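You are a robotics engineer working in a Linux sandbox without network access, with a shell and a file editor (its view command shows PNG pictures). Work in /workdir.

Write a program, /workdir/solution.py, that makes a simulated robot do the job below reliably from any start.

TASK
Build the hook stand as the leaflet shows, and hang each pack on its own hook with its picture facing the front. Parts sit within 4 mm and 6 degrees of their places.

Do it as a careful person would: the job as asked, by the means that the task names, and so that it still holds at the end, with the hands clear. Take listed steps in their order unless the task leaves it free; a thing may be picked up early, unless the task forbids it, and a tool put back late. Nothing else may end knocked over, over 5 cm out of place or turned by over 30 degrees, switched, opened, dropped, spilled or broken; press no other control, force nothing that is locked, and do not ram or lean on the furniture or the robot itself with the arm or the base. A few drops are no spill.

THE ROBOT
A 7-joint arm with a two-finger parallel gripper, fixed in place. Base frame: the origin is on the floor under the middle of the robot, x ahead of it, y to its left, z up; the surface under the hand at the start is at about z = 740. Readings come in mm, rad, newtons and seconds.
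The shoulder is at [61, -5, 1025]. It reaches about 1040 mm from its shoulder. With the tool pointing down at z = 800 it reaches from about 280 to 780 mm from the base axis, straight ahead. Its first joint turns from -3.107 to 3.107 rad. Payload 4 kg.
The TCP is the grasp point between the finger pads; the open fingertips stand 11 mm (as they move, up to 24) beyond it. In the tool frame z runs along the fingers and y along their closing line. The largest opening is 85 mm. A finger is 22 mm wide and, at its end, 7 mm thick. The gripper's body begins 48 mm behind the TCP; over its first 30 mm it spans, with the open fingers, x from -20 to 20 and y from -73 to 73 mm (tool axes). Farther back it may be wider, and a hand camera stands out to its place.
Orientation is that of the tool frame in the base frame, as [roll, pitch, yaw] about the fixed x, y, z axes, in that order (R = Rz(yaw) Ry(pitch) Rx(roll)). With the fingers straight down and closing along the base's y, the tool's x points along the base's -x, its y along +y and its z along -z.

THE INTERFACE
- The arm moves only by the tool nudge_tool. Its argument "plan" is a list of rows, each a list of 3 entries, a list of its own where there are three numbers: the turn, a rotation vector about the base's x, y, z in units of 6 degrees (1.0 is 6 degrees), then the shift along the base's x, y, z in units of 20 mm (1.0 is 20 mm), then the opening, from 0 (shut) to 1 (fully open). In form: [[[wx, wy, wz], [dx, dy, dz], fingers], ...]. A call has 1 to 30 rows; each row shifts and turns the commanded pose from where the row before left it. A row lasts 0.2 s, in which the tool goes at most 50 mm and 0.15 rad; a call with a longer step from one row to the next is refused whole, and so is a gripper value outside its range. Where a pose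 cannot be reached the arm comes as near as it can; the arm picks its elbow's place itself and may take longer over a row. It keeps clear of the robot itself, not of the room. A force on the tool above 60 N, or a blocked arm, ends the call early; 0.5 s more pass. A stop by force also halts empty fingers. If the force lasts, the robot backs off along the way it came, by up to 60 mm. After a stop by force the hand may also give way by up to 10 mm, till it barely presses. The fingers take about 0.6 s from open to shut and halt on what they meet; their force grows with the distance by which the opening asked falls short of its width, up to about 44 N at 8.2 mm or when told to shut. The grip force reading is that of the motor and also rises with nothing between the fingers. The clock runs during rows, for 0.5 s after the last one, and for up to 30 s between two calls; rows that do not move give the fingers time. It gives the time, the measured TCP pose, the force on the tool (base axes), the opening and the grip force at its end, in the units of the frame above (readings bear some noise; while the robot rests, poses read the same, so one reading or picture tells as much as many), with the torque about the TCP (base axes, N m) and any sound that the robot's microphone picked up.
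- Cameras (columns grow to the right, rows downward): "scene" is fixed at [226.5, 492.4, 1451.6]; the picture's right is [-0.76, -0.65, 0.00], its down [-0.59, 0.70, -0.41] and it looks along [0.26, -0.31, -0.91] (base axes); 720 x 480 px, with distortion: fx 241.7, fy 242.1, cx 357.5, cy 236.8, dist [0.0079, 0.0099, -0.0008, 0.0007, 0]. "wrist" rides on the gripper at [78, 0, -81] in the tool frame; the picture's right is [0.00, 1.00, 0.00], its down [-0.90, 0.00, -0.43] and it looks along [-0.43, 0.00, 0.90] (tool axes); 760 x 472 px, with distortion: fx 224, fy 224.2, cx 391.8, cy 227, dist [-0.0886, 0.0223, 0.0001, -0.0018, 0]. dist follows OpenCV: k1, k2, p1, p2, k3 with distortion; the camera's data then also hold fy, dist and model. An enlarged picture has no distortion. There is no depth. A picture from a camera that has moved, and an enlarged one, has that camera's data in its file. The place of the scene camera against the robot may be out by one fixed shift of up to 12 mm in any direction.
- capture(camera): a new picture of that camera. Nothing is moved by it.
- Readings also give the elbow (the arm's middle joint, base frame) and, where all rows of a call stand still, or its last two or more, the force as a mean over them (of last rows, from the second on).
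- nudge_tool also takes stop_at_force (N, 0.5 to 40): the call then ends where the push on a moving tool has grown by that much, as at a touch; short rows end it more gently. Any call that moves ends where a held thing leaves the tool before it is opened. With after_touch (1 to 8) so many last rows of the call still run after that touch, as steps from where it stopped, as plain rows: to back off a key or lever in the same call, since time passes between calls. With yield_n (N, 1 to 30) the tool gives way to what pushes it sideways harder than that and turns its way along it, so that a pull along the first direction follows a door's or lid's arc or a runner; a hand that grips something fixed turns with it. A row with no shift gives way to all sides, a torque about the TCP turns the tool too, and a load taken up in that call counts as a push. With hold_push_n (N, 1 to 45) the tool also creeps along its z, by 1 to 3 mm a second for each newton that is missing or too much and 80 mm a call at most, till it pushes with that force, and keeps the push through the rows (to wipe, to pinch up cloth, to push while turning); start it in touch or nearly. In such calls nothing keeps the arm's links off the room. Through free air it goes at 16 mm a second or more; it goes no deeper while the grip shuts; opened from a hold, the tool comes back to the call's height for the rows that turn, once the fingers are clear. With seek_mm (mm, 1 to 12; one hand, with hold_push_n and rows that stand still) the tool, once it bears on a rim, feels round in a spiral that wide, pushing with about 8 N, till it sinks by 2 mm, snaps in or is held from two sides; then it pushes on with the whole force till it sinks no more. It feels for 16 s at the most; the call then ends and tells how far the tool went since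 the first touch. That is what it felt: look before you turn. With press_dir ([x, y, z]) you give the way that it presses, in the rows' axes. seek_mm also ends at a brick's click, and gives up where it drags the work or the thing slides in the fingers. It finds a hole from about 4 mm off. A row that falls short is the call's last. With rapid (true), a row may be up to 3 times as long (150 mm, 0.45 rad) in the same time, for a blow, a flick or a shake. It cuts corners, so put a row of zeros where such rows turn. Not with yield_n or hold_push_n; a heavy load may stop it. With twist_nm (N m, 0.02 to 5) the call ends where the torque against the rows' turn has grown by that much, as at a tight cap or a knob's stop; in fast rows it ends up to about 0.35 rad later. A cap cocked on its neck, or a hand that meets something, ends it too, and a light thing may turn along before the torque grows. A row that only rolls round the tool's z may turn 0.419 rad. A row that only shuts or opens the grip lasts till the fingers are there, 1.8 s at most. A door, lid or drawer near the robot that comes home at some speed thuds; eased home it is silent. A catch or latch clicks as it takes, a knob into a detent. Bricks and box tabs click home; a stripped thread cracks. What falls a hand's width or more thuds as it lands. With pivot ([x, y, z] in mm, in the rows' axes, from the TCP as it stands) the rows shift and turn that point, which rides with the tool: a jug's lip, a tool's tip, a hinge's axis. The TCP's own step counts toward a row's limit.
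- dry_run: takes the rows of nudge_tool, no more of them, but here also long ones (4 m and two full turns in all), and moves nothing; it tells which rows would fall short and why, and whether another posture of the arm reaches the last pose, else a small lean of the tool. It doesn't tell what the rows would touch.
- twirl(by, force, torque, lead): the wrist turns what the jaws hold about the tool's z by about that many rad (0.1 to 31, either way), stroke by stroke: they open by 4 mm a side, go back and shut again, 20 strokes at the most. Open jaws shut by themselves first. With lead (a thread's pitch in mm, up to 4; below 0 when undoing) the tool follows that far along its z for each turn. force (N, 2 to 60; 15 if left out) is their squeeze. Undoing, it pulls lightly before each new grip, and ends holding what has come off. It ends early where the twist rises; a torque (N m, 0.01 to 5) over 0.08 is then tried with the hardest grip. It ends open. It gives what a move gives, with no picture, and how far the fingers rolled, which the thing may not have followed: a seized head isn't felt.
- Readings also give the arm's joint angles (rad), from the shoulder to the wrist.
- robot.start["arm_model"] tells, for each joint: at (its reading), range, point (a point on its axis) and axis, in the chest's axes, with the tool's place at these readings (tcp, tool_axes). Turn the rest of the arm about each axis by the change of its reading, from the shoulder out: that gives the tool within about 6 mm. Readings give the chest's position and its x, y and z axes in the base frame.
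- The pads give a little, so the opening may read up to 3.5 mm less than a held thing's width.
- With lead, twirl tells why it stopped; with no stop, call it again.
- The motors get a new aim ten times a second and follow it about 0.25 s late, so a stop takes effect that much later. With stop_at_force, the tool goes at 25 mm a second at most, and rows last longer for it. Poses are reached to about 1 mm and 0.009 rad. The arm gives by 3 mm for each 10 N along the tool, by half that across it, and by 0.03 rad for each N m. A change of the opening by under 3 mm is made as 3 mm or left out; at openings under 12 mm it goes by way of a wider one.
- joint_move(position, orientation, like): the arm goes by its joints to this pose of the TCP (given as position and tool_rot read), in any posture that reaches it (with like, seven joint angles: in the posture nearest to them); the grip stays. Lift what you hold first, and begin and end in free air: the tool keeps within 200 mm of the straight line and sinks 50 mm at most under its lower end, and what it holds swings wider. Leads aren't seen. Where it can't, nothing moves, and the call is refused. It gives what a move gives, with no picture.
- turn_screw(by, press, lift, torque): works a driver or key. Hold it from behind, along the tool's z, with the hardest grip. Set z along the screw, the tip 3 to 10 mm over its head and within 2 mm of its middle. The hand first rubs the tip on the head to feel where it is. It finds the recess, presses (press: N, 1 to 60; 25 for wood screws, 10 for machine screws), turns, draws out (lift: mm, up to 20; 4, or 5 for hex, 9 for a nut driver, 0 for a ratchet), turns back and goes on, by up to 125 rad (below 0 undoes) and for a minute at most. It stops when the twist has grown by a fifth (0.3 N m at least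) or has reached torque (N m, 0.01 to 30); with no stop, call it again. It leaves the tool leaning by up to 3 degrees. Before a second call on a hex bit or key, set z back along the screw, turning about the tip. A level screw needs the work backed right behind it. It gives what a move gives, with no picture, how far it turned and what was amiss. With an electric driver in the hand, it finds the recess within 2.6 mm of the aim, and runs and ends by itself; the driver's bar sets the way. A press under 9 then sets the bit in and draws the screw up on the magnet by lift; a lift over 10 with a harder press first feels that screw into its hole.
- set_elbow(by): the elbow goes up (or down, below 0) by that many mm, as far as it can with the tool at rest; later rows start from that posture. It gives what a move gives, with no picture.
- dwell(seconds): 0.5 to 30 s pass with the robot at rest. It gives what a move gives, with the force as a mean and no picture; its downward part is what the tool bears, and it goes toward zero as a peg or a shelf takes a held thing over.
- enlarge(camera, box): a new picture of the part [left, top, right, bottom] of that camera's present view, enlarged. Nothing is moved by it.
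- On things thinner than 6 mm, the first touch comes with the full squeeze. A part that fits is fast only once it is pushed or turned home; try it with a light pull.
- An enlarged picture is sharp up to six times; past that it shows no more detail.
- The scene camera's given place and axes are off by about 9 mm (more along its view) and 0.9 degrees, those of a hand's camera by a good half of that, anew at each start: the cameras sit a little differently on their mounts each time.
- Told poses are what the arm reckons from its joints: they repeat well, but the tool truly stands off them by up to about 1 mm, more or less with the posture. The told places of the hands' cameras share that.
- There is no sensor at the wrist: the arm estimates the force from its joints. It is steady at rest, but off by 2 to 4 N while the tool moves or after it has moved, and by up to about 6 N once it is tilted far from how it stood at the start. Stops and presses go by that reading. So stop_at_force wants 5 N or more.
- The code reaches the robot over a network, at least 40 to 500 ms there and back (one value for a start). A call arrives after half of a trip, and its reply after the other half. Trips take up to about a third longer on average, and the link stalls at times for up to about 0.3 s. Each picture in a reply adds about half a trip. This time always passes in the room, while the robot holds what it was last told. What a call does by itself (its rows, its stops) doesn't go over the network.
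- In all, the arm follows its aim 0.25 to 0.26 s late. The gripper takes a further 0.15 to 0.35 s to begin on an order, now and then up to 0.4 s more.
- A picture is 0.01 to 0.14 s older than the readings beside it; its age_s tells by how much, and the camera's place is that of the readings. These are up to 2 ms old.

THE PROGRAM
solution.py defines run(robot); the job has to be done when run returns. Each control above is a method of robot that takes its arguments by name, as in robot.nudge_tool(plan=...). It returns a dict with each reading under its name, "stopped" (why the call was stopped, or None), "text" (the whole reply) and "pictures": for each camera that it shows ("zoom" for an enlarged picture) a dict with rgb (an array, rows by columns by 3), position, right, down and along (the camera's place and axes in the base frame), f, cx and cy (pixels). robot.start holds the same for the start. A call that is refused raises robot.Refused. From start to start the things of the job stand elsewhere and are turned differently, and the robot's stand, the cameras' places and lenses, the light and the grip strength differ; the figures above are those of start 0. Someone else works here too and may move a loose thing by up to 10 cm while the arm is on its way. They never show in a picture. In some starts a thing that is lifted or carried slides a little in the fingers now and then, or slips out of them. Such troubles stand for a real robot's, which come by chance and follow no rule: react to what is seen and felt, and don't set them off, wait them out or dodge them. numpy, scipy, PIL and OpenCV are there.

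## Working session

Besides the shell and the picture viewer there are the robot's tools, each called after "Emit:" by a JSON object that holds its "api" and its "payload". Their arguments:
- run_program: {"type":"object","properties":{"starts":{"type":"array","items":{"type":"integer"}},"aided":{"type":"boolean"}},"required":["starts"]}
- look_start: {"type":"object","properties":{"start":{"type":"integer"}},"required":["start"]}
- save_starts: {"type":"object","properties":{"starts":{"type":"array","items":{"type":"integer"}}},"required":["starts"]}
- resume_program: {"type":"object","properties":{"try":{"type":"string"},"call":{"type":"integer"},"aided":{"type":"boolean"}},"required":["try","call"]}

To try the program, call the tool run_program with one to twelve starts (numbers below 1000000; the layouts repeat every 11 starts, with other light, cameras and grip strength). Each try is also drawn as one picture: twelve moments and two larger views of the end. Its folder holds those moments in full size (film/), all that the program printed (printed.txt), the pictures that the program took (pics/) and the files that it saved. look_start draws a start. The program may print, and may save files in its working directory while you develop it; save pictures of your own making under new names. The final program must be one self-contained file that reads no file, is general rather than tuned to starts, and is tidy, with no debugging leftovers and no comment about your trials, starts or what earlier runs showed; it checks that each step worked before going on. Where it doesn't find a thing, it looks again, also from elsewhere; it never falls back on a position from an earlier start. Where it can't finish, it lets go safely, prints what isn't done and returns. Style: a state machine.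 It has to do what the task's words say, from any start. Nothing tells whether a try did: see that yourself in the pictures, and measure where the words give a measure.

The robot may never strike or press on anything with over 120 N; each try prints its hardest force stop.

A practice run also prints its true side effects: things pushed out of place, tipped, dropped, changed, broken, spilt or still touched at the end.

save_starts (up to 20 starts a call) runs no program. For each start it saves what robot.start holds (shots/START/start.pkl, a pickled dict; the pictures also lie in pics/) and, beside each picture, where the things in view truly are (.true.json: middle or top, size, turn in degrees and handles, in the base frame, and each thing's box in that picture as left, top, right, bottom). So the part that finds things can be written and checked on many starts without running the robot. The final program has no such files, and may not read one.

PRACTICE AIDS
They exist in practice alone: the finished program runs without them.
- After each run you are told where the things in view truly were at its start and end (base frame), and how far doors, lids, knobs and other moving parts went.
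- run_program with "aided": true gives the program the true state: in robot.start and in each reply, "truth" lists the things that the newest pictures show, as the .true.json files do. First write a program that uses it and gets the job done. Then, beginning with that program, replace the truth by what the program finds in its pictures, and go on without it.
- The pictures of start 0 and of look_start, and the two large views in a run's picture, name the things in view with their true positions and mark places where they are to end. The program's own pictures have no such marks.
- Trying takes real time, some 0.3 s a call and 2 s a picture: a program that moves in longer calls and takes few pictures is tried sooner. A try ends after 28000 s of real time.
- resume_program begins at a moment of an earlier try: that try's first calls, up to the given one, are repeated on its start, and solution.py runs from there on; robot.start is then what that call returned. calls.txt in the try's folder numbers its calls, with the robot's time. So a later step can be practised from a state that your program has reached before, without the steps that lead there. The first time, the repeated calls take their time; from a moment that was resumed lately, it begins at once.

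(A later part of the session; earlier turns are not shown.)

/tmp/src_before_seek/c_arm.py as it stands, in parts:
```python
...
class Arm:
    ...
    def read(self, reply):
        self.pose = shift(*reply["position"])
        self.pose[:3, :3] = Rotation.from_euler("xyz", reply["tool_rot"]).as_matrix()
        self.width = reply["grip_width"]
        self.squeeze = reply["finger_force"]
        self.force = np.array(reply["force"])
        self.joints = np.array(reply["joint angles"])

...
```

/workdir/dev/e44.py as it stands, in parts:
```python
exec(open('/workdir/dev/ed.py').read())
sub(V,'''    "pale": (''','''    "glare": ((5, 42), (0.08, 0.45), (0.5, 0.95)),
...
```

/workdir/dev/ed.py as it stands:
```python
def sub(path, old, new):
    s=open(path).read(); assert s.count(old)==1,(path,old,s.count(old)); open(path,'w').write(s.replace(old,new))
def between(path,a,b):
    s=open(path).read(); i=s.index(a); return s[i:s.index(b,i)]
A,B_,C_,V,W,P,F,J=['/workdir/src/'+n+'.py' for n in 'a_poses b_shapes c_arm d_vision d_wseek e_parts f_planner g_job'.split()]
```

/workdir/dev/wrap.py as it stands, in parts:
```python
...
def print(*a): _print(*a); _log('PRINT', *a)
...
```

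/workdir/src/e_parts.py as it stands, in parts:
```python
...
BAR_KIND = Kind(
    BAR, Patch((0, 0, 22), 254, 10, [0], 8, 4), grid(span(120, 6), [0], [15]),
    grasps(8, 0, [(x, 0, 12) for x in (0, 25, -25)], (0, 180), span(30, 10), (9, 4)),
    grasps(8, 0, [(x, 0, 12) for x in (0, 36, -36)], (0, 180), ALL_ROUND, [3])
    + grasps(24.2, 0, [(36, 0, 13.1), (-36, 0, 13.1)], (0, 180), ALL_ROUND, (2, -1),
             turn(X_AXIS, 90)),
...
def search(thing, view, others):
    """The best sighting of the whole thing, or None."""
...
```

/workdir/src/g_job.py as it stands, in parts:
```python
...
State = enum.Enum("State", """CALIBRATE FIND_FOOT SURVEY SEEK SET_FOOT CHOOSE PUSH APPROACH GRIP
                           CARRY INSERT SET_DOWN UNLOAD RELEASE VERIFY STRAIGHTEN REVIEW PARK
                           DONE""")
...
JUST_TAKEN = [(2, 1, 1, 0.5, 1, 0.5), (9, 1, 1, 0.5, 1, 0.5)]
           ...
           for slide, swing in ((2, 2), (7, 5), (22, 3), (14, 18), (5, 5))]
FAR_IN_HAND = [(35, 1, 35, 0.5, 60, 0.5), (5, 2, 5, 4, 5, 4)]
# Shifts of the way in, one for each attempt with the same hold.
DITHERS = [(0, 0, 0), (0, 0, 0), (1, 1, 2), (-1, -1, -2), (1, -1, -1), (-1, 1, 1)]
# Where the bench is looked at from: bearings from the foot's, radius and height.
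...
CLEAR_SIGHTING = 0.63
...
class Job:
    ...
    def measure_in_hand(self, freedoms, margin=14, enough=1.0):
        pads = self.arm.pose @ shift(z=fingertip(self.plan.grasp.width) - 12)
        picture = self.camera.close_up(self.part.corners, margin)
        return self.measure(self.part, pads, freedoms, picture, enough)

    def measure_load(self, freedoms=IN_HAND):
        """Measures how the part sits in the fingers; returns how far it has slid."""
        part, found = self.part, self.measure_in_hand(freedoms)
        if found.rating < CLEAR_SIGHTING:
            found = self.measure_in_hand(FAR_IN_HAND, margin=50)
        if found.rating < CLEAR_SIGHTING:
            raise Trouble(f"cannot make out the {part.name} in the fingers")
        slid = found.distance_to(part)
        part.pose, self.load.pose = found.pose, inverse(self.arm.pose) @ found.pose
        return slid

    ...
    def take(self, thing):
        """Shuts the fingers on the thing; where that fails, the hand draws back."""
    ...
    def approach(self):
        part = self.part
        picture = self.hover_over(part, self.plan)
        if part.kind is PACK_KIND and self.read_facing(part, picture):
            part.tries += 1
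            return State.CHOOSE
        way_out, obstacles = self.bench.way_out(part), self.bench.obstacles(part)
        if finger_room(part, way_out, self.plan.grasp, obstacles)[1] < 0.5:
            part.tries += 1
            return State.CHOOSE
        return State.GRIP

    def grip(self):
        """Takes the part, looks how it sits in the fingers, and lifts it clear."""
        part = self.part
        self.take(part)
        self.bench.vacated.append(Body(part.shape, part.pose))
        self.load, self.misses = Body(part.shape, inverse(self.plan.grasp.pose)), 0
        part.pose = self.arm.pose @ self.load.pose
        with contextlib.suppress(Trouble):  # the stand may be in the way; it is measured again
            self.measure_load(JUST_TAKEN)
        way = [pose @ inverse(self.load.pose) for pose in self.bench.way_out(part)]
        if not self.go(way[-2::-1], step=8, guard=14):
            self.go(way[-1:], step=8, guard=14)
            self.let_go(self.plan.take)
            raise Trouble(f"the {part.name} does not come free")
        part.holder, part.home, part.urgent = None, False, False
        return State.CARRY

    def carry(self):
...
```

```bash
cd /workdir && python3 - <<'E'
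exec(open('/workdir/dev/ed.py').read())
sub(J,"""FAR_IN_HAND = [(35, 1, 35, 0.5, 60, 0.5), (5, 2, 5, 4, 5, 4)]
""","""FAR_IN_HAND = [(35, 1, 35, 0.5, 60, 0.5), (5, 2, 5, 4, 5, 4)]
ALONG_THE_BAR = [(95, 1, 45, 0.5, 3, 0.5), (5, 2, 5, 4, 5, 4)]
""")
sub(J,"""            found = self.measure_in_hand(FAR_IN_HAND, margin=50)
""","""            found = self.measure_in_hand(FAR_IN_HAND, margin=50)
        if found.rating < CLEAR_SIGHTING and part.kind is BAR_KIND:
            found = self.measure_in_hand(ALONG_THE_BAR, margin=50)
""")
sub(J,"""        part = self.part
        self.take(part)
""","""        part, astray = self.part, False
        self.take(part)
""")
sub(J,"""            self.measure_load(JUST_TAKEN)
""","""            astray = self.measure_load(JUST_TAKEN) > 10
""")
sub(J,"""        part.holder, part.home, part.urgent = None, False, False
        return State.CARRY
""","""        part.holder, part.home, part.urgent = None, False, False
        return State.CHOOSE if astray else State.CARRY
""")
E
grep -h "GRIP" -A3 runs/03[4-9]_*/log.txt 2>/dev/null | grep '^ m' | python3 -c "
import sys,re,numpy as np
n=0;big=0
for l in sys.stdin:
    m=re.search(r'r([\d.]+) v\d+ f\d+ d\[([^\]]*)\] \[([^\]]*)\]',l); r=float(m[1]); d=np.array(m[2].split(),float); a=np.array(m[3].split(),float); n+=1
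    if r>0.63 and (np.linalg.norm(d)>6 or np.linalg.norm(a)>3.5): big+=1; print(l.strip()[:120])
print(n,big)"
```

```text
0 0
```

```bash
cd /workdir && ls runs | sed 's/_start.*//' | uniq -c | tail -12; python3 - <<'E'
import glob,re,numpy as np
n=big=0
for f in sorted(glob.glob('/workdir/runs/03*_start*/log.txt')):
    st=''
    for l in open(f):
        if re.match(r'[A-Z_]+ ',l) and not l.startswith('PRINT'): st=l.split()[0]
        if st=='GRIP' and l.startswith(' m'):
            m=re.search(r'r([\d.]+) v\d+ f\d+ d\[([^\]]*)\] \[([^\]]*)\]',l); r=float(m[1]); d=np.array(m[2].split(),float); a=np.array(m[3].split(),float); n+=1
            if r>0.63 and (np.linalg.norm(d)>6 or np.linalg.norm(a)>3.5): big+=1; print(f.split('/')[-2],l.strip()[:120])
print(n,big)
E
```

```text
      1 028
      1 029
      2 030
      3 031
      4 032
      4 033
      2 034
      1 035
     11 036
      2 037
      4 038
      4 039
274 0
```

```bash
cd /workdir && cat src/*.py > solution.py && python3 -m py_compile solution.py && cp solution.py dev/cand_040.py && rm -rf dev/src_040 && cp -r src dev/src_040 && awk 'length>100{print FNR}' solution.py; python3 - <<'E'
import ast,re,collections
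s=open('/workdir/solution.py').read(); t=ast.parse(s)
words=collections.Counter(re.findall(r'[A-Za-z_]\w*',s))
names=set()
for n in ast.walk(t):
    if isinstance(n,(ast.FunctionDef,ast.ClassDef)): names.add(n.name)
    elif isinstance(n,ast.Name) and isinstance(n.ctx,ast.Store): names.add(n.id)
    elif isinstance(n,ast.Attribute) and isinstance(n.ctx,ast.Store): names.add(n.attr)
    elif isinstance(n,ast.arg): names.add(n.arg)
    elif isinstance(n,(ast.Import,ast.ImportFrom)): names|={a.asname or a.name for a in n.names}
print('used once:',[n for n in names if words[n]<2])
print('file access:',re.findall(r'\bopen\(|imread|imwrite|pickle|truth',s))
E
wc -l solution.py
```

```text
used once: ['verify', 'survey', 'least_squares', 'grip', 'squeeze', 'seek', 'set_foot', 'insert', 'approach', 'calibrate', 'review', 'straighten', 'park', 'release', 'find_foot']
file access: []
2529 solution.py
```

Emit:
{"api": "run_program", "payload": {"starts": [99,100,101,102,103,104,105,106,107,108,109]}}

```text
start 99: the program ran to its end; ended at 489 s after 233 calls; force stops 0; side effects: none; picture: runs/040_start99/film.png
truly, at the start (base frame, mm): stand foot middle [270.0, 477.0, 761.0], turned -41.0 degrees; square post middle [457.0, 374.0, 823.0], turned -27.0 degrees; square post middle [435.0, 331.0, 823.0], turned -27.0 degrees; crossbar middle [169.0, 376.0, 752.0], turned -66.0 degrees; loop hook middle [399.0, 291.0, 771.0], turned -117.0 degrees; bag clip pack middle [57.0, 543.0, 792.0], turned -35.0 degrees; loop hook middle [373.0, 239.0, 771.0], turned -117.0 degrees; jar label pack middle [194.0, 655.0, 792.0], turned -50.0 degrees; loop hook middle [347.0, 188.0, 771.0], turned -117.0 degrees; drying sachet pack middle [68.0,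 605.0, 792.0], turned -51.0 degrees; hook block middle [406.0, 274.0, 762.0], turned -117.0 degrees; leaflet middle [471.0, 610.0, 873.0], turned -41.0 degrees; sign frame middle [680.0, 171.0, 799.0], turned -45.0 degrees; top rail middle [567.0, 58.0, 751.0], turned -45.0 degrees; fitting block middle [652.0, 143.0, 749.0], turned -45.0 degrees
truly, at the end (base frame, mm): stand foot middle [270.0, 477.0, 761.0], turned -41.0 degrees; square post middle [380.0, 428.0, 827.0], turned 49.0 degrees; square post middle [206.0, 578.0, 827.0], turned 49.0 degrees; crossbar middle [292.0, 503.0, 895.0], turned 139.0 degrees; loop hook middle [218.0, 527.0, 887.0], turned -41.0 degrees; bag clip pack middle [218.0, 523.0, 836.0], turned -40.0 degrees; loop hook middle [273.0, 479.0, 887.0], turned -41.0 degrees; jar label pack middle [273.0, 479.0, 836.0], turned -40.0 degrees; loop hook middle [327.0, 432.0, 887.0], turned -41.0 degrees; drying sachet pack middle [326.0, 431.0, 836.0], turned -40.0 degrees
truly, parts that move: yellow mailer right inner wall turns from 90 (shut) to 0 (open) degrees: 0 at the start, 0 to 0 on the way, 0 at the end
The stand is complete.

start 100: the program ran to its end; ended at 568 s after 255 calls; force stops 0; side effects: none; picture: runs/040_start100/film.png
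truly, at the start (base frame, mm): stand foot middle [428.0, 554.0, 761.0], turned -35.0 degrees; square post middle [680.0, 372.0, 823.0], turned -66.0 degrees; square post middle [636.0, 353.0, 823.0], turned -66.0 degrees; crossbar middle [275.0, 406.0, 752.0], turned -30.0 degrees; loop hook middle [583.0, 344.0, 771.0], turned -156.0 degrees; bag clip pack middle [213.0, 645.0, 792.0], turned -24.0 degrees; loop hook middle [530.0, 321.0, 771.0], turned -156.0 degrees; jar label pack middle [322.0, 719.0, 792.0], turned -73.0 degrees; loop hook middle [477.0, 298.0, 771.0], turned -156.0 degrees; drying sachet pack middle [174.0, 572.0, 792.0], turned -63.0 degrees; hook block middle [577.0, 327.0, 762.0], turned -156.0 degrees; sale flash middle [705.0, 182.0, 783.0], turned -45.0 degrees
truly, at the end (base frame, mm): stand foot middle [399.0, 516.0, 761.0], turned -35.0 degrees; square post middle [513.0, 478.0, 827.0], turned -35.0 degrees; square post middle [324.0, 610.0, 827.0], turned 55.0 degrees; crossbar middle [418.0, 544.0, 895.0], turned 145.0 degrees; loop hook middle [341.0, 560.0, 887.0], turned -35.0 degrees; bag clip pack middle [342.0, 559.0, 836.0], turned -34.0 degrees; loop hook middle [460.0, 477.0, 887.0], turned -35.0 degrees; jar label pack middle [401.0, 519.0, 836.0], turned -35.0 degrees; loop hook middle [400.0, 519.0, 887.0], turned -35.0 degrees; drying sachet pack middle [458.0, 475.0, 836.0], turned -35.0 degrees
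truly, parts that move: yellow mailer right inner wall turns from 90 (shut) to 0 (open) degrees: 0 at the start, 0 to 0 on the way, 0 at the end
The stand is complete.

start 101: the program ran to its end; ended at 613 s after 248 calls; force stops 0; side effects: none; picture: runs/040_start101/film.png
truly, at the start (base frame, mm): stand foot middle [411.0, 487.0, 761.0], turned -42.0 degrees; square post middle [691.0, 392.0, 823.0], turned -44.0 degrees; square post middle [657.0, 357.0, 823.0], turned -44.0 degrees; crossbar middle [244.0, 417.0, 752.0], turned -46.0 degrees; loop hook middle [612.0, 329.0, 771.0], turned -134.0 degrees; bag clip pack middle [252.0, 619.0, 792.0], turned 140.0 degrees; loop hook middle [572.0, 287.0, 771.0], turned -134.0 degrees; jar label pack middle [324.0, 668.0, 792.0], turned -47.0 degrees; loop hook middle [532.0, 245.0, 771.0], turned -134.0 degrees; drying sachet pack middle [231.0, 571.0, 792.0], turned -57.0 degrees; top rail middle [709.0, 58.0, 751.0], turned -45.0 degrees; sale flash middle [740.0, 146.0, 783.0], turned -45.0 degrees; sign stem middle [811.0, 76.0, 781.0], turned 135.0 degrees; fitting block middle [793.0, 143.0, 749.0], turned -45.0 degrees; sign frame middle [822.0, 171.0, 799.0], turned -45.0 degrees
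truly, at the end (base frame, mm): stand foot middle [411.0, 487.0, 761.0], turned -42.0 degrees; square post middle [520.0, 436.0, 827.0], turned 49.0 degrees; square post middle [348.0, 589.0, 827.0], turned 49.0 degrees; crossbar middle [434.0, 512.0, 895.0], turned 139.0 degrees; loop hook middle [468.0, 441.0, 887.0], turned -41.0 degrees; bag clip pack middle [357.0, 537.0, 836.0], turned -41.0 degrees; loop hook middle [413.0, 489.0, 887.0], turned -41.0 degrees; jar label pack middle [412.0, 488.0, 836.0], turned -42.0 degrees; loop hook middle [359.0, 537.0, 887.0], turned -41.0 degrees; drying sachet pack middle [466.0, 441.0, 836.0], turned -42.0 degrees
The stand is complete.

start 102: the program ran to its end; ended at 1151 s after 436 calls; force stops 0; side effects: none; picture: runs/040_start102/film.png
truly, at the start (base frame, mm): stand foot middle [460.0, 511.0, 761.0], turned 145.0 degrees; square post middle [673.0, 322.0, 823.0], turned -56.0 degrees; square post middle [633.0, 295.0, 823.0], turned -56.0 degrees; crossbar middle [309.0, 375.0, 752.0], turned -41.0 degrees; loop hook middle [582.0, 277.0, 771.0], turned -146.0 degrees; bag clip pack middle [202.0, 590.0, 792.0], turned -68.0 degrees; loop hook middle [534.0, 245.0, 771.0], turned -146.0 degrees; jar label pack middle [279.0, 615.0, 792.0], turned -25.0 degrees; loop hook middle [486.0, 213.0, 771.0], turned -146.0 degrees; drying sachet pack middle [266.0, 523.0, 792.0], turned -61.0 degrees; hook block middle [579.0, 259.0, 762.0], turned -146.0 degrees
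truly, at the end (base frame, mm): stand foot middle [451.0, 500.0, 761.0], turned 144.0 degrees; square post middle [337.0, 539.0, 827.0], turned -126.0 degrees; square post middle [524.0, 405.0, 827.0], turned -126.0 degrees; crossbar middle [431.0, 472.0, 895.0], turned -36.0 degrees; loop hook middle [449.0, 497.0, 887.0], turned 144.0 degrees; bag clip pack middle [509.0, 458.0, 836.0], turned 144.0 degrees; loop hook middle [508.0, 455.0, 887.0], turned 144.0 degrees; jar label pack middle [451.0, 499.0, 836.0], turned 144.0 degrees; loop hook middle [391.0, 539.0, 887.0], turned 144.0 degrees; drying sachet pack middle [392.0, 539.0, 836.0], turned 144.0 degrees
CARRY: the hook 2 has left the fingers
The stand is complete.

start 103: the program ran to its end; ended at 1755 s after 673 calls; force stops 0; side effects: pack clips on the floor; picture: runs/040_start103/film.png
truly, at the start (base frame, mm): stand foot middle [376.0, 526.0, 761.0], turned -137.0 degrees; square post middle [591.0, 492.0, 823.0], turned -54.0 degrees; square post middle [552.0, 464.0, 823.0], turned -54.0 degrees; crossbar middle [99.0, 615.0, 752.0], turned 145.0 degrees; loop hook middle [503.0, 444.0, 771.0], turned -144.0 degrees; bag clip pack middle [320.0, 768.0, 792.0], turned 21.0 degrees; loop hook middle [456.0, 409.0, 771.0], turned -144.0 degrees; jar label pack middle [295.0, 668.0, 792.0], turned -29.0 degrees; loop hook middle [409.0, 375.0, 771.0], turned -144.0 degrees; drying sachet pack middle [110.0, 719.0, 792.0], turned -44.0 degrees; hook block middle [501.0, 425.0, 762.0], turned -144.0 degrees; sale flash middle [670.0, 288.0, 783.0], turned -45.0 degrees; top rail middle [638.0, 199.0, 751.0], turned -45.0 degrees
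truly, at the end (base frame, mm): stand foot middle [376.0, 526.0, 761.0], turned -137.0 degrees; square post middle [314.0, 423.0, 827.0], turned -47.0 degrees; square post middle [484.0, 579.0, 827.0], turned -47.0 degrees; crossbar middle [398.0, 502.0, 895.0], turned 43.0 degrees; loop hook middle [431.0, 574.0, 886.0], turned -137.0 degrees; bag clip pack middle [-300.0, 398.0, 11.0], turned -78.0 degrees; loop hook middle [378.0, 525.0, 886.0], turned -137.0 degrees; jar label pack middle [377.0, 525.0, 836.0], turned -137.0 degrees; loop hook middle [324.0, 476.0, 886.0], turned -137.0 degrees; drying sachet pack middle [322.0, 478.0, 835.0], turned -138.0 degrees
truly, parts that move: yellow mailer right inner wall turns from 90 (shut) to 0 (open) degrees: 0 at the start, 0 to 0 on the way, 0 at the end; yellow mailer right wall top turns from 90 (shut) to 0 (open) degrees: 0 at the start, 0 to 0 on the way, 0 at the end; yellow mailer right back ear turns from 90 (shut) to 0 (open) degrees: 0 at the start, 0 to 0 on the way, 0 at the end; yellow mailer right outer wall turns from 90 (shut) to 0 (open) degrees: 0 at the start, 0 to 0 on the way, 0 at the end; yellow mailer right lid wing turns from 90 (shut) to 0 (open) degrees: 0 at the start, 0 to 0 on the way, 0 at the end; yellow mailer right front ear turns from 90 (shut) to 0 (open) degrees: -0 at the start, -0 to -0 on the way, -0 at the end
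GRIP: the post 2 has left the fingers
CARRY: the blue pack has left the fingers
CARRY: the green pack has left the fingers
CARRY: the green pack has left the fingers
CARRY: the blue pack has left the fingers
CARRY: the green pack has left the fingers
CARRY: the green pack has left the fingers
CARRY: the blue pack has left the fingers
SEEK: the blue pack is nowhere to be seen
SEEK: the blue pack is nowhere to be seen
Not in place: blue pack

start 104: the program ran to its end; ended at 556 s after 265 calls; force stops 0; side effects: none; picture: runs/040_start104/film.png
truly, at the start (base frame, mm): stand foot middle [337.0, 555.0, 761.0], turned -58.0 degrees; square post middle [483.0, 409.0, 823.0], turned -22.0 degrees; square post middle [465.0, 365.0, 823.0], turned -22.0 degrees; crossbar middle [177.0, 436.0, 752.0], turned -48.0 degrees; loop hook middle [433.0, 322.0, 771.0], turned -112.0 degrees; bag clip pack middle [155.0, 566.0, 792.0], turned -17.0 degrees; loop hook middle [411.0, 268.0, 771.0], turned -112.0 degrees; jar label pack middle [181.0, 690.0, 792.0], turned 116.0 degrees; loop hook middle [389.0, 214.0, 771.0], turned -112.0 degrees; drying sachet pack middle [78.0, 634.0, 792.0], turned -18.0 degrees; hook block middle [441.0, 305.0, 762.0], turned -112.0 degrees; leaflet middle [539.0, 649.0, 873.0], turned -48.0 degrees
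truly, at the end (base frame, mm): stand foot middle [337.0, 555.0, 761.0], turned -58.0 degrees; square post middle [306.0, 671.0, 827.0], turned 32.0 degrees; square post middle [427.0, 476.0, 827.0], turned 32.0 degrees; crossbar middle [366.0, 573.0, 895.0], turned 122.0 degrees; loop hook middle [302.0, 618.0, 887.0], turned -58.0 degrees; bag clip pack middle [303.0, 617.0, 836.0], turned -58.0 degrees; loop hook middle [378.0, 496.0, 887.0], turned -58.0 degrees; jar label pack middle [340.0, 557.0, 836.0], turned -58.0 degrees; loop hook middle [341.0, 557.0, 887.0], turned -58.0 degrees; drying sachet pack middle [379.0, 496.0, 836.0], turned -59.0 degrees
truly, parts that move: yellow mailer right inner wall turns from 90 (shut) to 0 (open) degrees: 0 at the start, 0 to 0 on the way, 0 at the end
CARRY: the purple pack has left the fingers
The stand is complete.

start 105: the program ran to its end; ended at 542 s after 234 calls; force stops 0; side effects: none; picture: runs/040_start105/film.png
truly, at the start (base frame, mm): stand foot middle [434.0, 487.0, 761.0], turned -58.0 degrees; square post middle [633.0, 326.0, 823.0], turned -59.0 degrees; square post middle [592.0, 301.0, 823.0], turned -59.0 degrees; crossbar middle [197.0, 435.0, 752.0], turned -30.0 degrees; loop hook middle [540.0, 286.0, 771.0], turned -149.0 degrees; bag clip pack middle [238.0, 580.0, 792.0], turned 52.0 degrees; loop hook middle [491.0, 256.0, 771.0], turned -149.0 degrees; jar label pack middle [316.0, 626.0, 792.0], turned -90.0 degrees; loop hook middle [441.0, 226.0, 771.0], turned -149.0 degrees; drying sachet pack middle [189.0, 640.0, 792.0], turned -32.0 degrees; top rail middle [709.0, 58.0, 751.0], turned -45.0 degrees
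truly, at the end (base frame, mm): stand foot middle [434.0, 487.0, 761.0], turned -58.0 degrees; square post middle [403.0, 603.0, 827.0], turned 32.0 degrees; square post middle [524.0, 408.0, 827.0], turned 32.0 degrees; crossbar middle [463.0, 505.0, 895.0], turned 122.0 degrees; loop hook middle [399.0, 551.0, 887.0], turned -58.0 degrees; bag clip pack middle [398.0, 548.0, 836.0], turned -58.0 degrees; loop hook middle [474.0, 428.0, 887.0], turned -58.0 degrees; jar label pack middle [435.0, 487.0, 836.0], turned -58.0 degrees; loop hook middle [436.0, 489.0, 887.0], turned -58.0 degrees; drying sachet pack middle [475.0, 427.0, 836.0], turned -58.0 degrees
The stand is complete.

start 106: the program ran to its end; ended at 576 s after 286 calls; force stops 0; side effects: none; picture: runs/040_start106/film.png
truly, at the start (base frame, mm): stand foot middle [395.0, 550.0, 761.0], turned 160.0 degrees; square post middle [621.0, 385.0, 823.0], turned -44.0 degrees; square post middle [587.0, 351.0, 823.0], turned -44.0 degrees; crossbar middle [322.0, 426.0, 752.0], turned -43.0 degrees; loop hook middle [541.0, 323.0, 771.0], turned -134.0 degrees; bag clip pack middle [199.0, 650.0, 792.0], turned -75.0 degrees; loop hook middle [501.0, 282.0, 771.0], turned -134.0 degrees; jar label pack middle [237.0, 712.0, 792.0], turned -56.0 degrees; loop hook middle [460.0, 240.0, 771.0], turned -134.0 degrees; drying sachet pack middle [159.0, 528.0, 792.0], turned -34.0 degrees; hook block middle [542.0, 305.0, 762.0], turned -134.0 degrees; sale flash middle [705.0, 182.0, 783.0], turned -45.0 degrees; top rail middle [673.0, 93.0, 751.0], turned -45.0 degrees; sign frame middle [786.0, 206.0, 799.0], turned -45.0 degrees; fitting block middle [758.0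, 178.0, 749.0], turned -45.0 degrees; sign stem middle [776.0, 111.0, 781.0], turned 135.0 degrees
truly, at the end (base frame, mm): stand foot middle [441.0, 470.0, 761.0], turned 155.0 degrees; square post middle [322.0, 487.0, 827.0], turned -115.0 degrees; square post middle [531.0, 391.0, 827.0], turned -115.0 degrees; crossbar middle [427.0, 439.0, 895.0], turned -25.0 degrees; loop hook middle [374.0, 497.0, 887.0], turned 155.0 degrees; bag clip pack middle [507.0, 441.0, 836.0], turned 155.0 degrees; loop hook middle [440.0, 467.0, 887.0], turned 155.0 degrees; jar label pack middle [441.0, 469.0, 836.0], turned 155.0 degrees; loop hook middle [505.0, 437.0, 887.0], turned 155.0 degrees; drying sachet pack middle [376.0, 501.0, 836.0], turned 155.0 degrees
SET_FOOT: could not take hold of the foot
CARRY: no free way
The stand is complete.

start 107: the program ran to its end; ended at 507 s after 247 calls; force stops 0; side effects: none; picture: runs/040_start107/film.png
truly, at the start (base frame, mm): stand foot middle [297.0, 571.0, 761.0], turned 138.0 degrees; square post middle [558.0, 448.0, 823.0], turned -53.0 degrees; square post middle [520.0, 419.0, 823.0], turned -53.0 degrees; crossbar middle [143.0, 537.0, 752.0], turned 140.0 degrees; loop hook middle [471.0, 398.0, 771.0], turned -143.0 degrees; bag clip pack middle [139.0, 727.0, 792.0], turned -30.0 degrees; loop hook middle [424.0, 363.0, 771.0], turned -143.0 degrees; jar label pack middle [186.0, 759.0, 792.0], turned -134.0 degrees; loop hook middle [378.0, 329.0, 771.0], turned -143.0 degrees; drying sachet pack middle [101.0, 686.0, 792.0], turned -64.0 degrees
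truly, at the end (base frame, mm): stand foot middle [297.0, 571.0, 761.0], turned 138.0 degrees; square post middle [189.0, 621.0, 827.0], turned 48.0 degrees; square post middle [360.0, 469.0, 827.0], turned -132.0 degrees; crossbar middle [275.0, 545.0, 895.0], turned 138.0 degrees; loop hook middle [295.0, 568.0, 887.0], turned 138.0 degrees; bag clip pack middle [351.0, 524.0, 836.0], turned 138.0 degrees; loop hook middle [241.0, 617.0, 887.0], turned 138.0 degrees; jar label pack middle [297.0, 571.0, 836.0], turned 138.0 degrees; loop hook middle [348.0, 521.0, 887.0], turned 138.0 degrees; drying sachet pack middle [242.0, 618.0, 836.0], turned 138.0 degrees
truly, parts that move: yellow mailer right inner wall turns from 90 (shut) to 0 (open) degrees: 0 at the start, 0 to 0 on the way, 0 at the end; yellow mailer right lid wing turns from 90 (shut) to 0 (open) degrees: 0 at the start, 0 to 0 on the way, 0 at the end; yellow mailer right back ear turns from 90 (shut) to 0 (open) degrees: 0 at the start, 0 to 0 on the way, 0 at the end
The stand is complete.

start 108: the program ran to its end; ended at 609 s after 264 calls; force stops 0; side effects: none; picture: runs/040_start108/film.png
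truly, at the start (base frame, mm): stand foot middle [349.0, 614.0, 761.0], turned -45.0 degrees; square post middle [556.0, 491.0, 823.0], turned -26.0 degrees; square post middle [534.0, 448.0, 823.0], turned -26.0 degrees; crossbar middle [286.0, 463.0, 752.0], turned -72.0 degrees; loop hook middle [499.0, 407.0, 771.0], turned -116.0 degrees; bag clip pack middle [177.0, 695.0, 792.0], turned -95.0 degrees; loop hook middle [473.0, 355.0, 771.0], turned -116.0 degrees; jar label pack middle [184.0, 799.0, 792.0], turned -41.0 degrees; loop hook middle [448.0, 303.0, 771.0], turned -116.0 degrees; drying sachet pack middle [161.0, 598.0, 792.0], turned -128.0 degrees; hook block middle [506.0, 390.0, 762.0], turned -116.0 degrees; sale flash middle [634.0, 252.0, 783.0], turned -45.0 degrees; top rail middle [602.0, 164.0, 751.0], turned -45.0 degrees; fitting block middle [687.0, 249.0, 749.0], turned -45.0 degrees; sign frame middle [716.0, 277.0, 799.0], turned -45.0 degrees; sign stem middle [705.0, 182.0, 781.0], turned 135.0 degrees
truly, at the end (base frame, mm): stand foot middle [358.0, 575.0, 761.0], turned -44.0 degrees; square post middle [299.0, 680.0, 827.0], turned -44.0 degrees; square post middle [464.0, 520.0, 827.0], turned -44.0 degrees; crossbar middle [382.0, 600.0, 895.0], turned 136.0 degrees; loop hook middle [309.0, 628.0, 887.0], turned -44.0 degrees; bag clip pack middle [307.0, 626.0, 836.0], turned -45.0 degrees; loop hook middle [361.0, 578.0, 887.0], turned -44.0 degrees; jar label pack middle [359.0, 576.0, 836.0], turned -44.0 degrees; loop hook middle [412.0, 527.0, 887.0], turned -44.0 degrees; drying sachet pack middle [410.0, 528.0, 836.0], turned -44.0 degrees
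The stand is complete.

start 109: the program ran to its end; ended at 499 s after 232 calls; force stops 0; side effects: none; picture: runs/040_start109/film.png
truly, at the start (base frame, mm): stand foot middle [324.0, 491.0, 761.0], turned -42.0 degrees; square post middle [550.0, 316.0, 823.0], turned -44.0 degrees; square post middle [517.0, 282.0, 823.0], turned -44.0 degrees; crossbar middle [205.0, 389.0, 752.0], turned 151.0 degrees; loop hook middle [471.0, 253.0, 771.0], turned -134.0 degrees; bag clip pack middle [141.0, 578.0, 792.0], turned -10.0 degrees; loop hook middle [431.0, 211.0, 771.0], turned -134.0 degrees; jar label pack middle [210.0, 637.0, 792.0], turned 71.0 degrees; loop hook middle [391.0, 169.0, 771.0], turned -134.0 degrees; drying sachet pack middle [67.0, 570.0, 792.0], turned 112.0 degrees; top rail middle [602.0, 23.0, 751.0], turned -45.0 degrees; sale flash middle [634.0, 111.0, 783.0], turned -45.0 degrees; sign stem middle [705.0, 40.0, 781.0], turned 135.0 degrees; sign frame middle [716.0, 136.0, 799.0], turned -45.0 degrees; fitting block middle [687.0, 107.0, 749.0], turned -45.0 degrees; hook block middle [473.0, 235.0, 762.0], turned -134.0 degrees
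truly, at the end (base frame, mm): stand foot middle [324.0, 491.0, 761.0], turned -42.0 degrees; square post middle [433.0, 441.0, 827.0], turned 48.0 degrees; square post middle [261.0, 593.0, 827.0], turned 49.0 degrees; crossbar middle [347.0, 517.0, 895.0], turned -42.0 degrees; loop hook middle [327.0, 493.0, 887.0], turned -42.0 degrees; bag clip pack middle [272.0, 541.0, 836.0], turned -41.0 degrees; loop hook middle [273.0, 541.0, 887.0], turned -42.0 degrees; jar label pack middle [326.0, 494.0, 836.0], turned -42.0 degrees; loop hook middle [381.0, 445.0, 887.0], turned -42.0 degrees; drying sachet pack middle [378.0, 446.0, 836.0], turned -41.0 degrees
truly, parts that move: yellow mailer right lid wing turns from 90 (shut) to 0 (open) degrees: 0 at the start, 0 to 0 on the way, 0 at the end; yellow mailer right front ear turns from 90 (shut) to 0 (open) degrees: -0 at the start, -0 to -0 on the way, -0 at the end; yellow mailer right inner wall turns from 90 (shut) to 0 (open) degrees: 0 at the start, 0 to 0 on the way, 0 at the end; yellow mailer tuck flap turns from 90 (shut) to 0 (open) degrees: -0 at the start, -0 to -0 on the way, -0 at the end; yellow mailer lid turns from 90 (shut) to 0 (open) degrees: -0 at the start, -0 to -0 on the way, -0 at the end
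The stand is complete.
```

```bash
cd /workdir; ls runs/040_start103 | head; cat runs/040_start103/printed.txt; head -c 1200 runs/040_start103/calls.txt; echo; wc -l runs/040_start103/calls.txt; cat dev/pics.py
```

```text
calls.txt
film
film.png
pics
printed.txt
solution.py
GRIP: the post 2 has left the fingers
CARRY: the blue pack has left the fingers
CARRY: the green pack has left the fingers
CARRY: the green pack has left the fingers
CARRY: the blue pack has left the fingers
CARRY: the green pack has left the fingers
CARRY: the green pack has left the fingers
CARRY: the blue pack has left the fingers
SEEK: the blue pack is nowhere to be seen
SEEK: the blue pack is nowhere to be seen
Not in place: blue pack
1 1.8 s nudge_tool
2 6.4 s nudge_tool
3 6.5 s enlarge
4 8.4 s nudge_tool
5 8.5 s enlarge
6 10.5 s nudge_tool
7 10.6 s enlarge
8 14.9 s nudge_tool
9 15.1 s enlarge
10 17.4 s nudge_tool
11 17.4 s enlarge
12 19.9 s nudge_tool
13 20.1 s enlarge
14 41.2 s nudge_tool
15 41.3 s enlarge
16 41.7 s enlarge
17 42.7 s nudge_tool
18 46.5 s nudge_tool
19 47.9 s nudge_tool
20 48.0 s enlarge
21 51.0 s nudge_tool
22 54.5 s nudge_tool
23 54.6 s enlarge
24 62.2 s nudge_tool
25 62.4 s enlarge
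26 63.2 s enlarge
27 64.8 s nudge_tool
28 67.8 s nudge_tool
29 67.9 s enlarge
30 69.4 s nudge_tool
31 72.0 s nudge_tool
32 72.1 s enlarge
33 74.2 s nudge_tool
34 74.3 s enlarge
35 74.5 s enlarge
36 75.5 s nudge_tool
37 79.3 s nudge_tool
38 80.7 s nudge_tool
39 80.8 s enlarge
40 83.1 s nudge_tool
41 90.2 s nudge_tool
42 91.0 s nudge_tool
43 91.1 s enlarge
44 93.4 s nudge_tool
45 93.5 s enlarge
46 96.0 s nudge_tool
47 96.1 s enlarge
48 105.8 s nudge_tool
49 105.9 s enlarge
50 109.4 s nudge_tool
51 111.4 s nudge_tool
52 111.5 s enlarge
53 117.1 s nudge_tool
54 119.2 s nudge_tool
55 119.3 s enlarge
56 146.5 s nudge_tool
57 147.9 s nudge_tool
58 148.0 s enlarge
59 150.4 s nudge_tool
60 150.5 s enlarge
61 150.6 s enlar
673 runs/040_start103/calls.txt
import sys,glob,json,cv2,numpy as np
run,a,b=sys.argv[1],int(sys.argv[2]),int(sys.argv[3]); cols=int(sys.argv[4]) if len(sys.argv)>4 else 6
L=[l.split() for l in open(f'/workdir/runs/{run}/calls.txt')]; E=[(int(l[0]),l[1]) for l in L if 'enlarge' in l]
F=sorted(glob.glob(f'/workdir/runs/{run}/pics/*_zoom.png')); ims=[]; w=1980//cols; h=w*473//760
for (n,t),f in zip(E,F):
    if a<=n<=b:
        im=cv2.resize(cv2.imread(f),(w,h),interpolation=cv2.INTER_AREA); cv2.rectangle(im,(0,0),(110,18),(0,0,0),-1); cv2.putText(im,f'{n} {t}',(2,14),0,0.5,(0,255,255),1); ims.append(im)
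while len(ims)%cols: ims.append(ims[0]*0)
cv2.imwrite('/workdir/v/a.jpg',np.vstack([np.hstack(ims[i:i+cols]) for i in range(0,len(ims),cols)]),[1,88]); print(len(E),len(F),len(ims))
```

View /workdir/runs/040_start103/film.png

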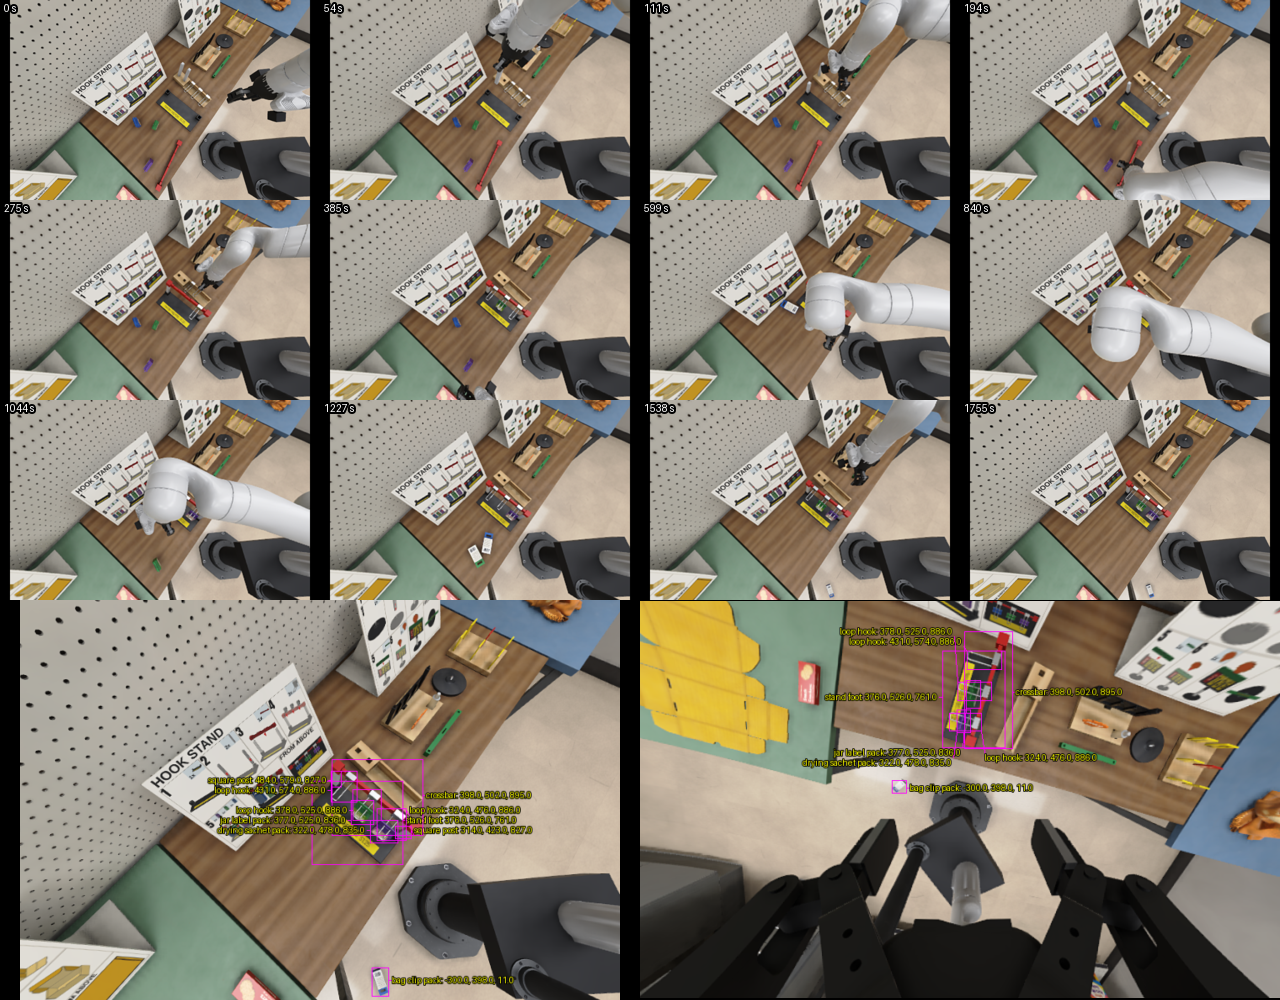

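```bash
cd /workdir && python3 dev/pics.py 040_start103 160 400 8; cp v/a.jpg v/b.jpg; python3 dev/pics.py 040_start103 401 640 8
```

```text
246 246 88
246 246 88
```

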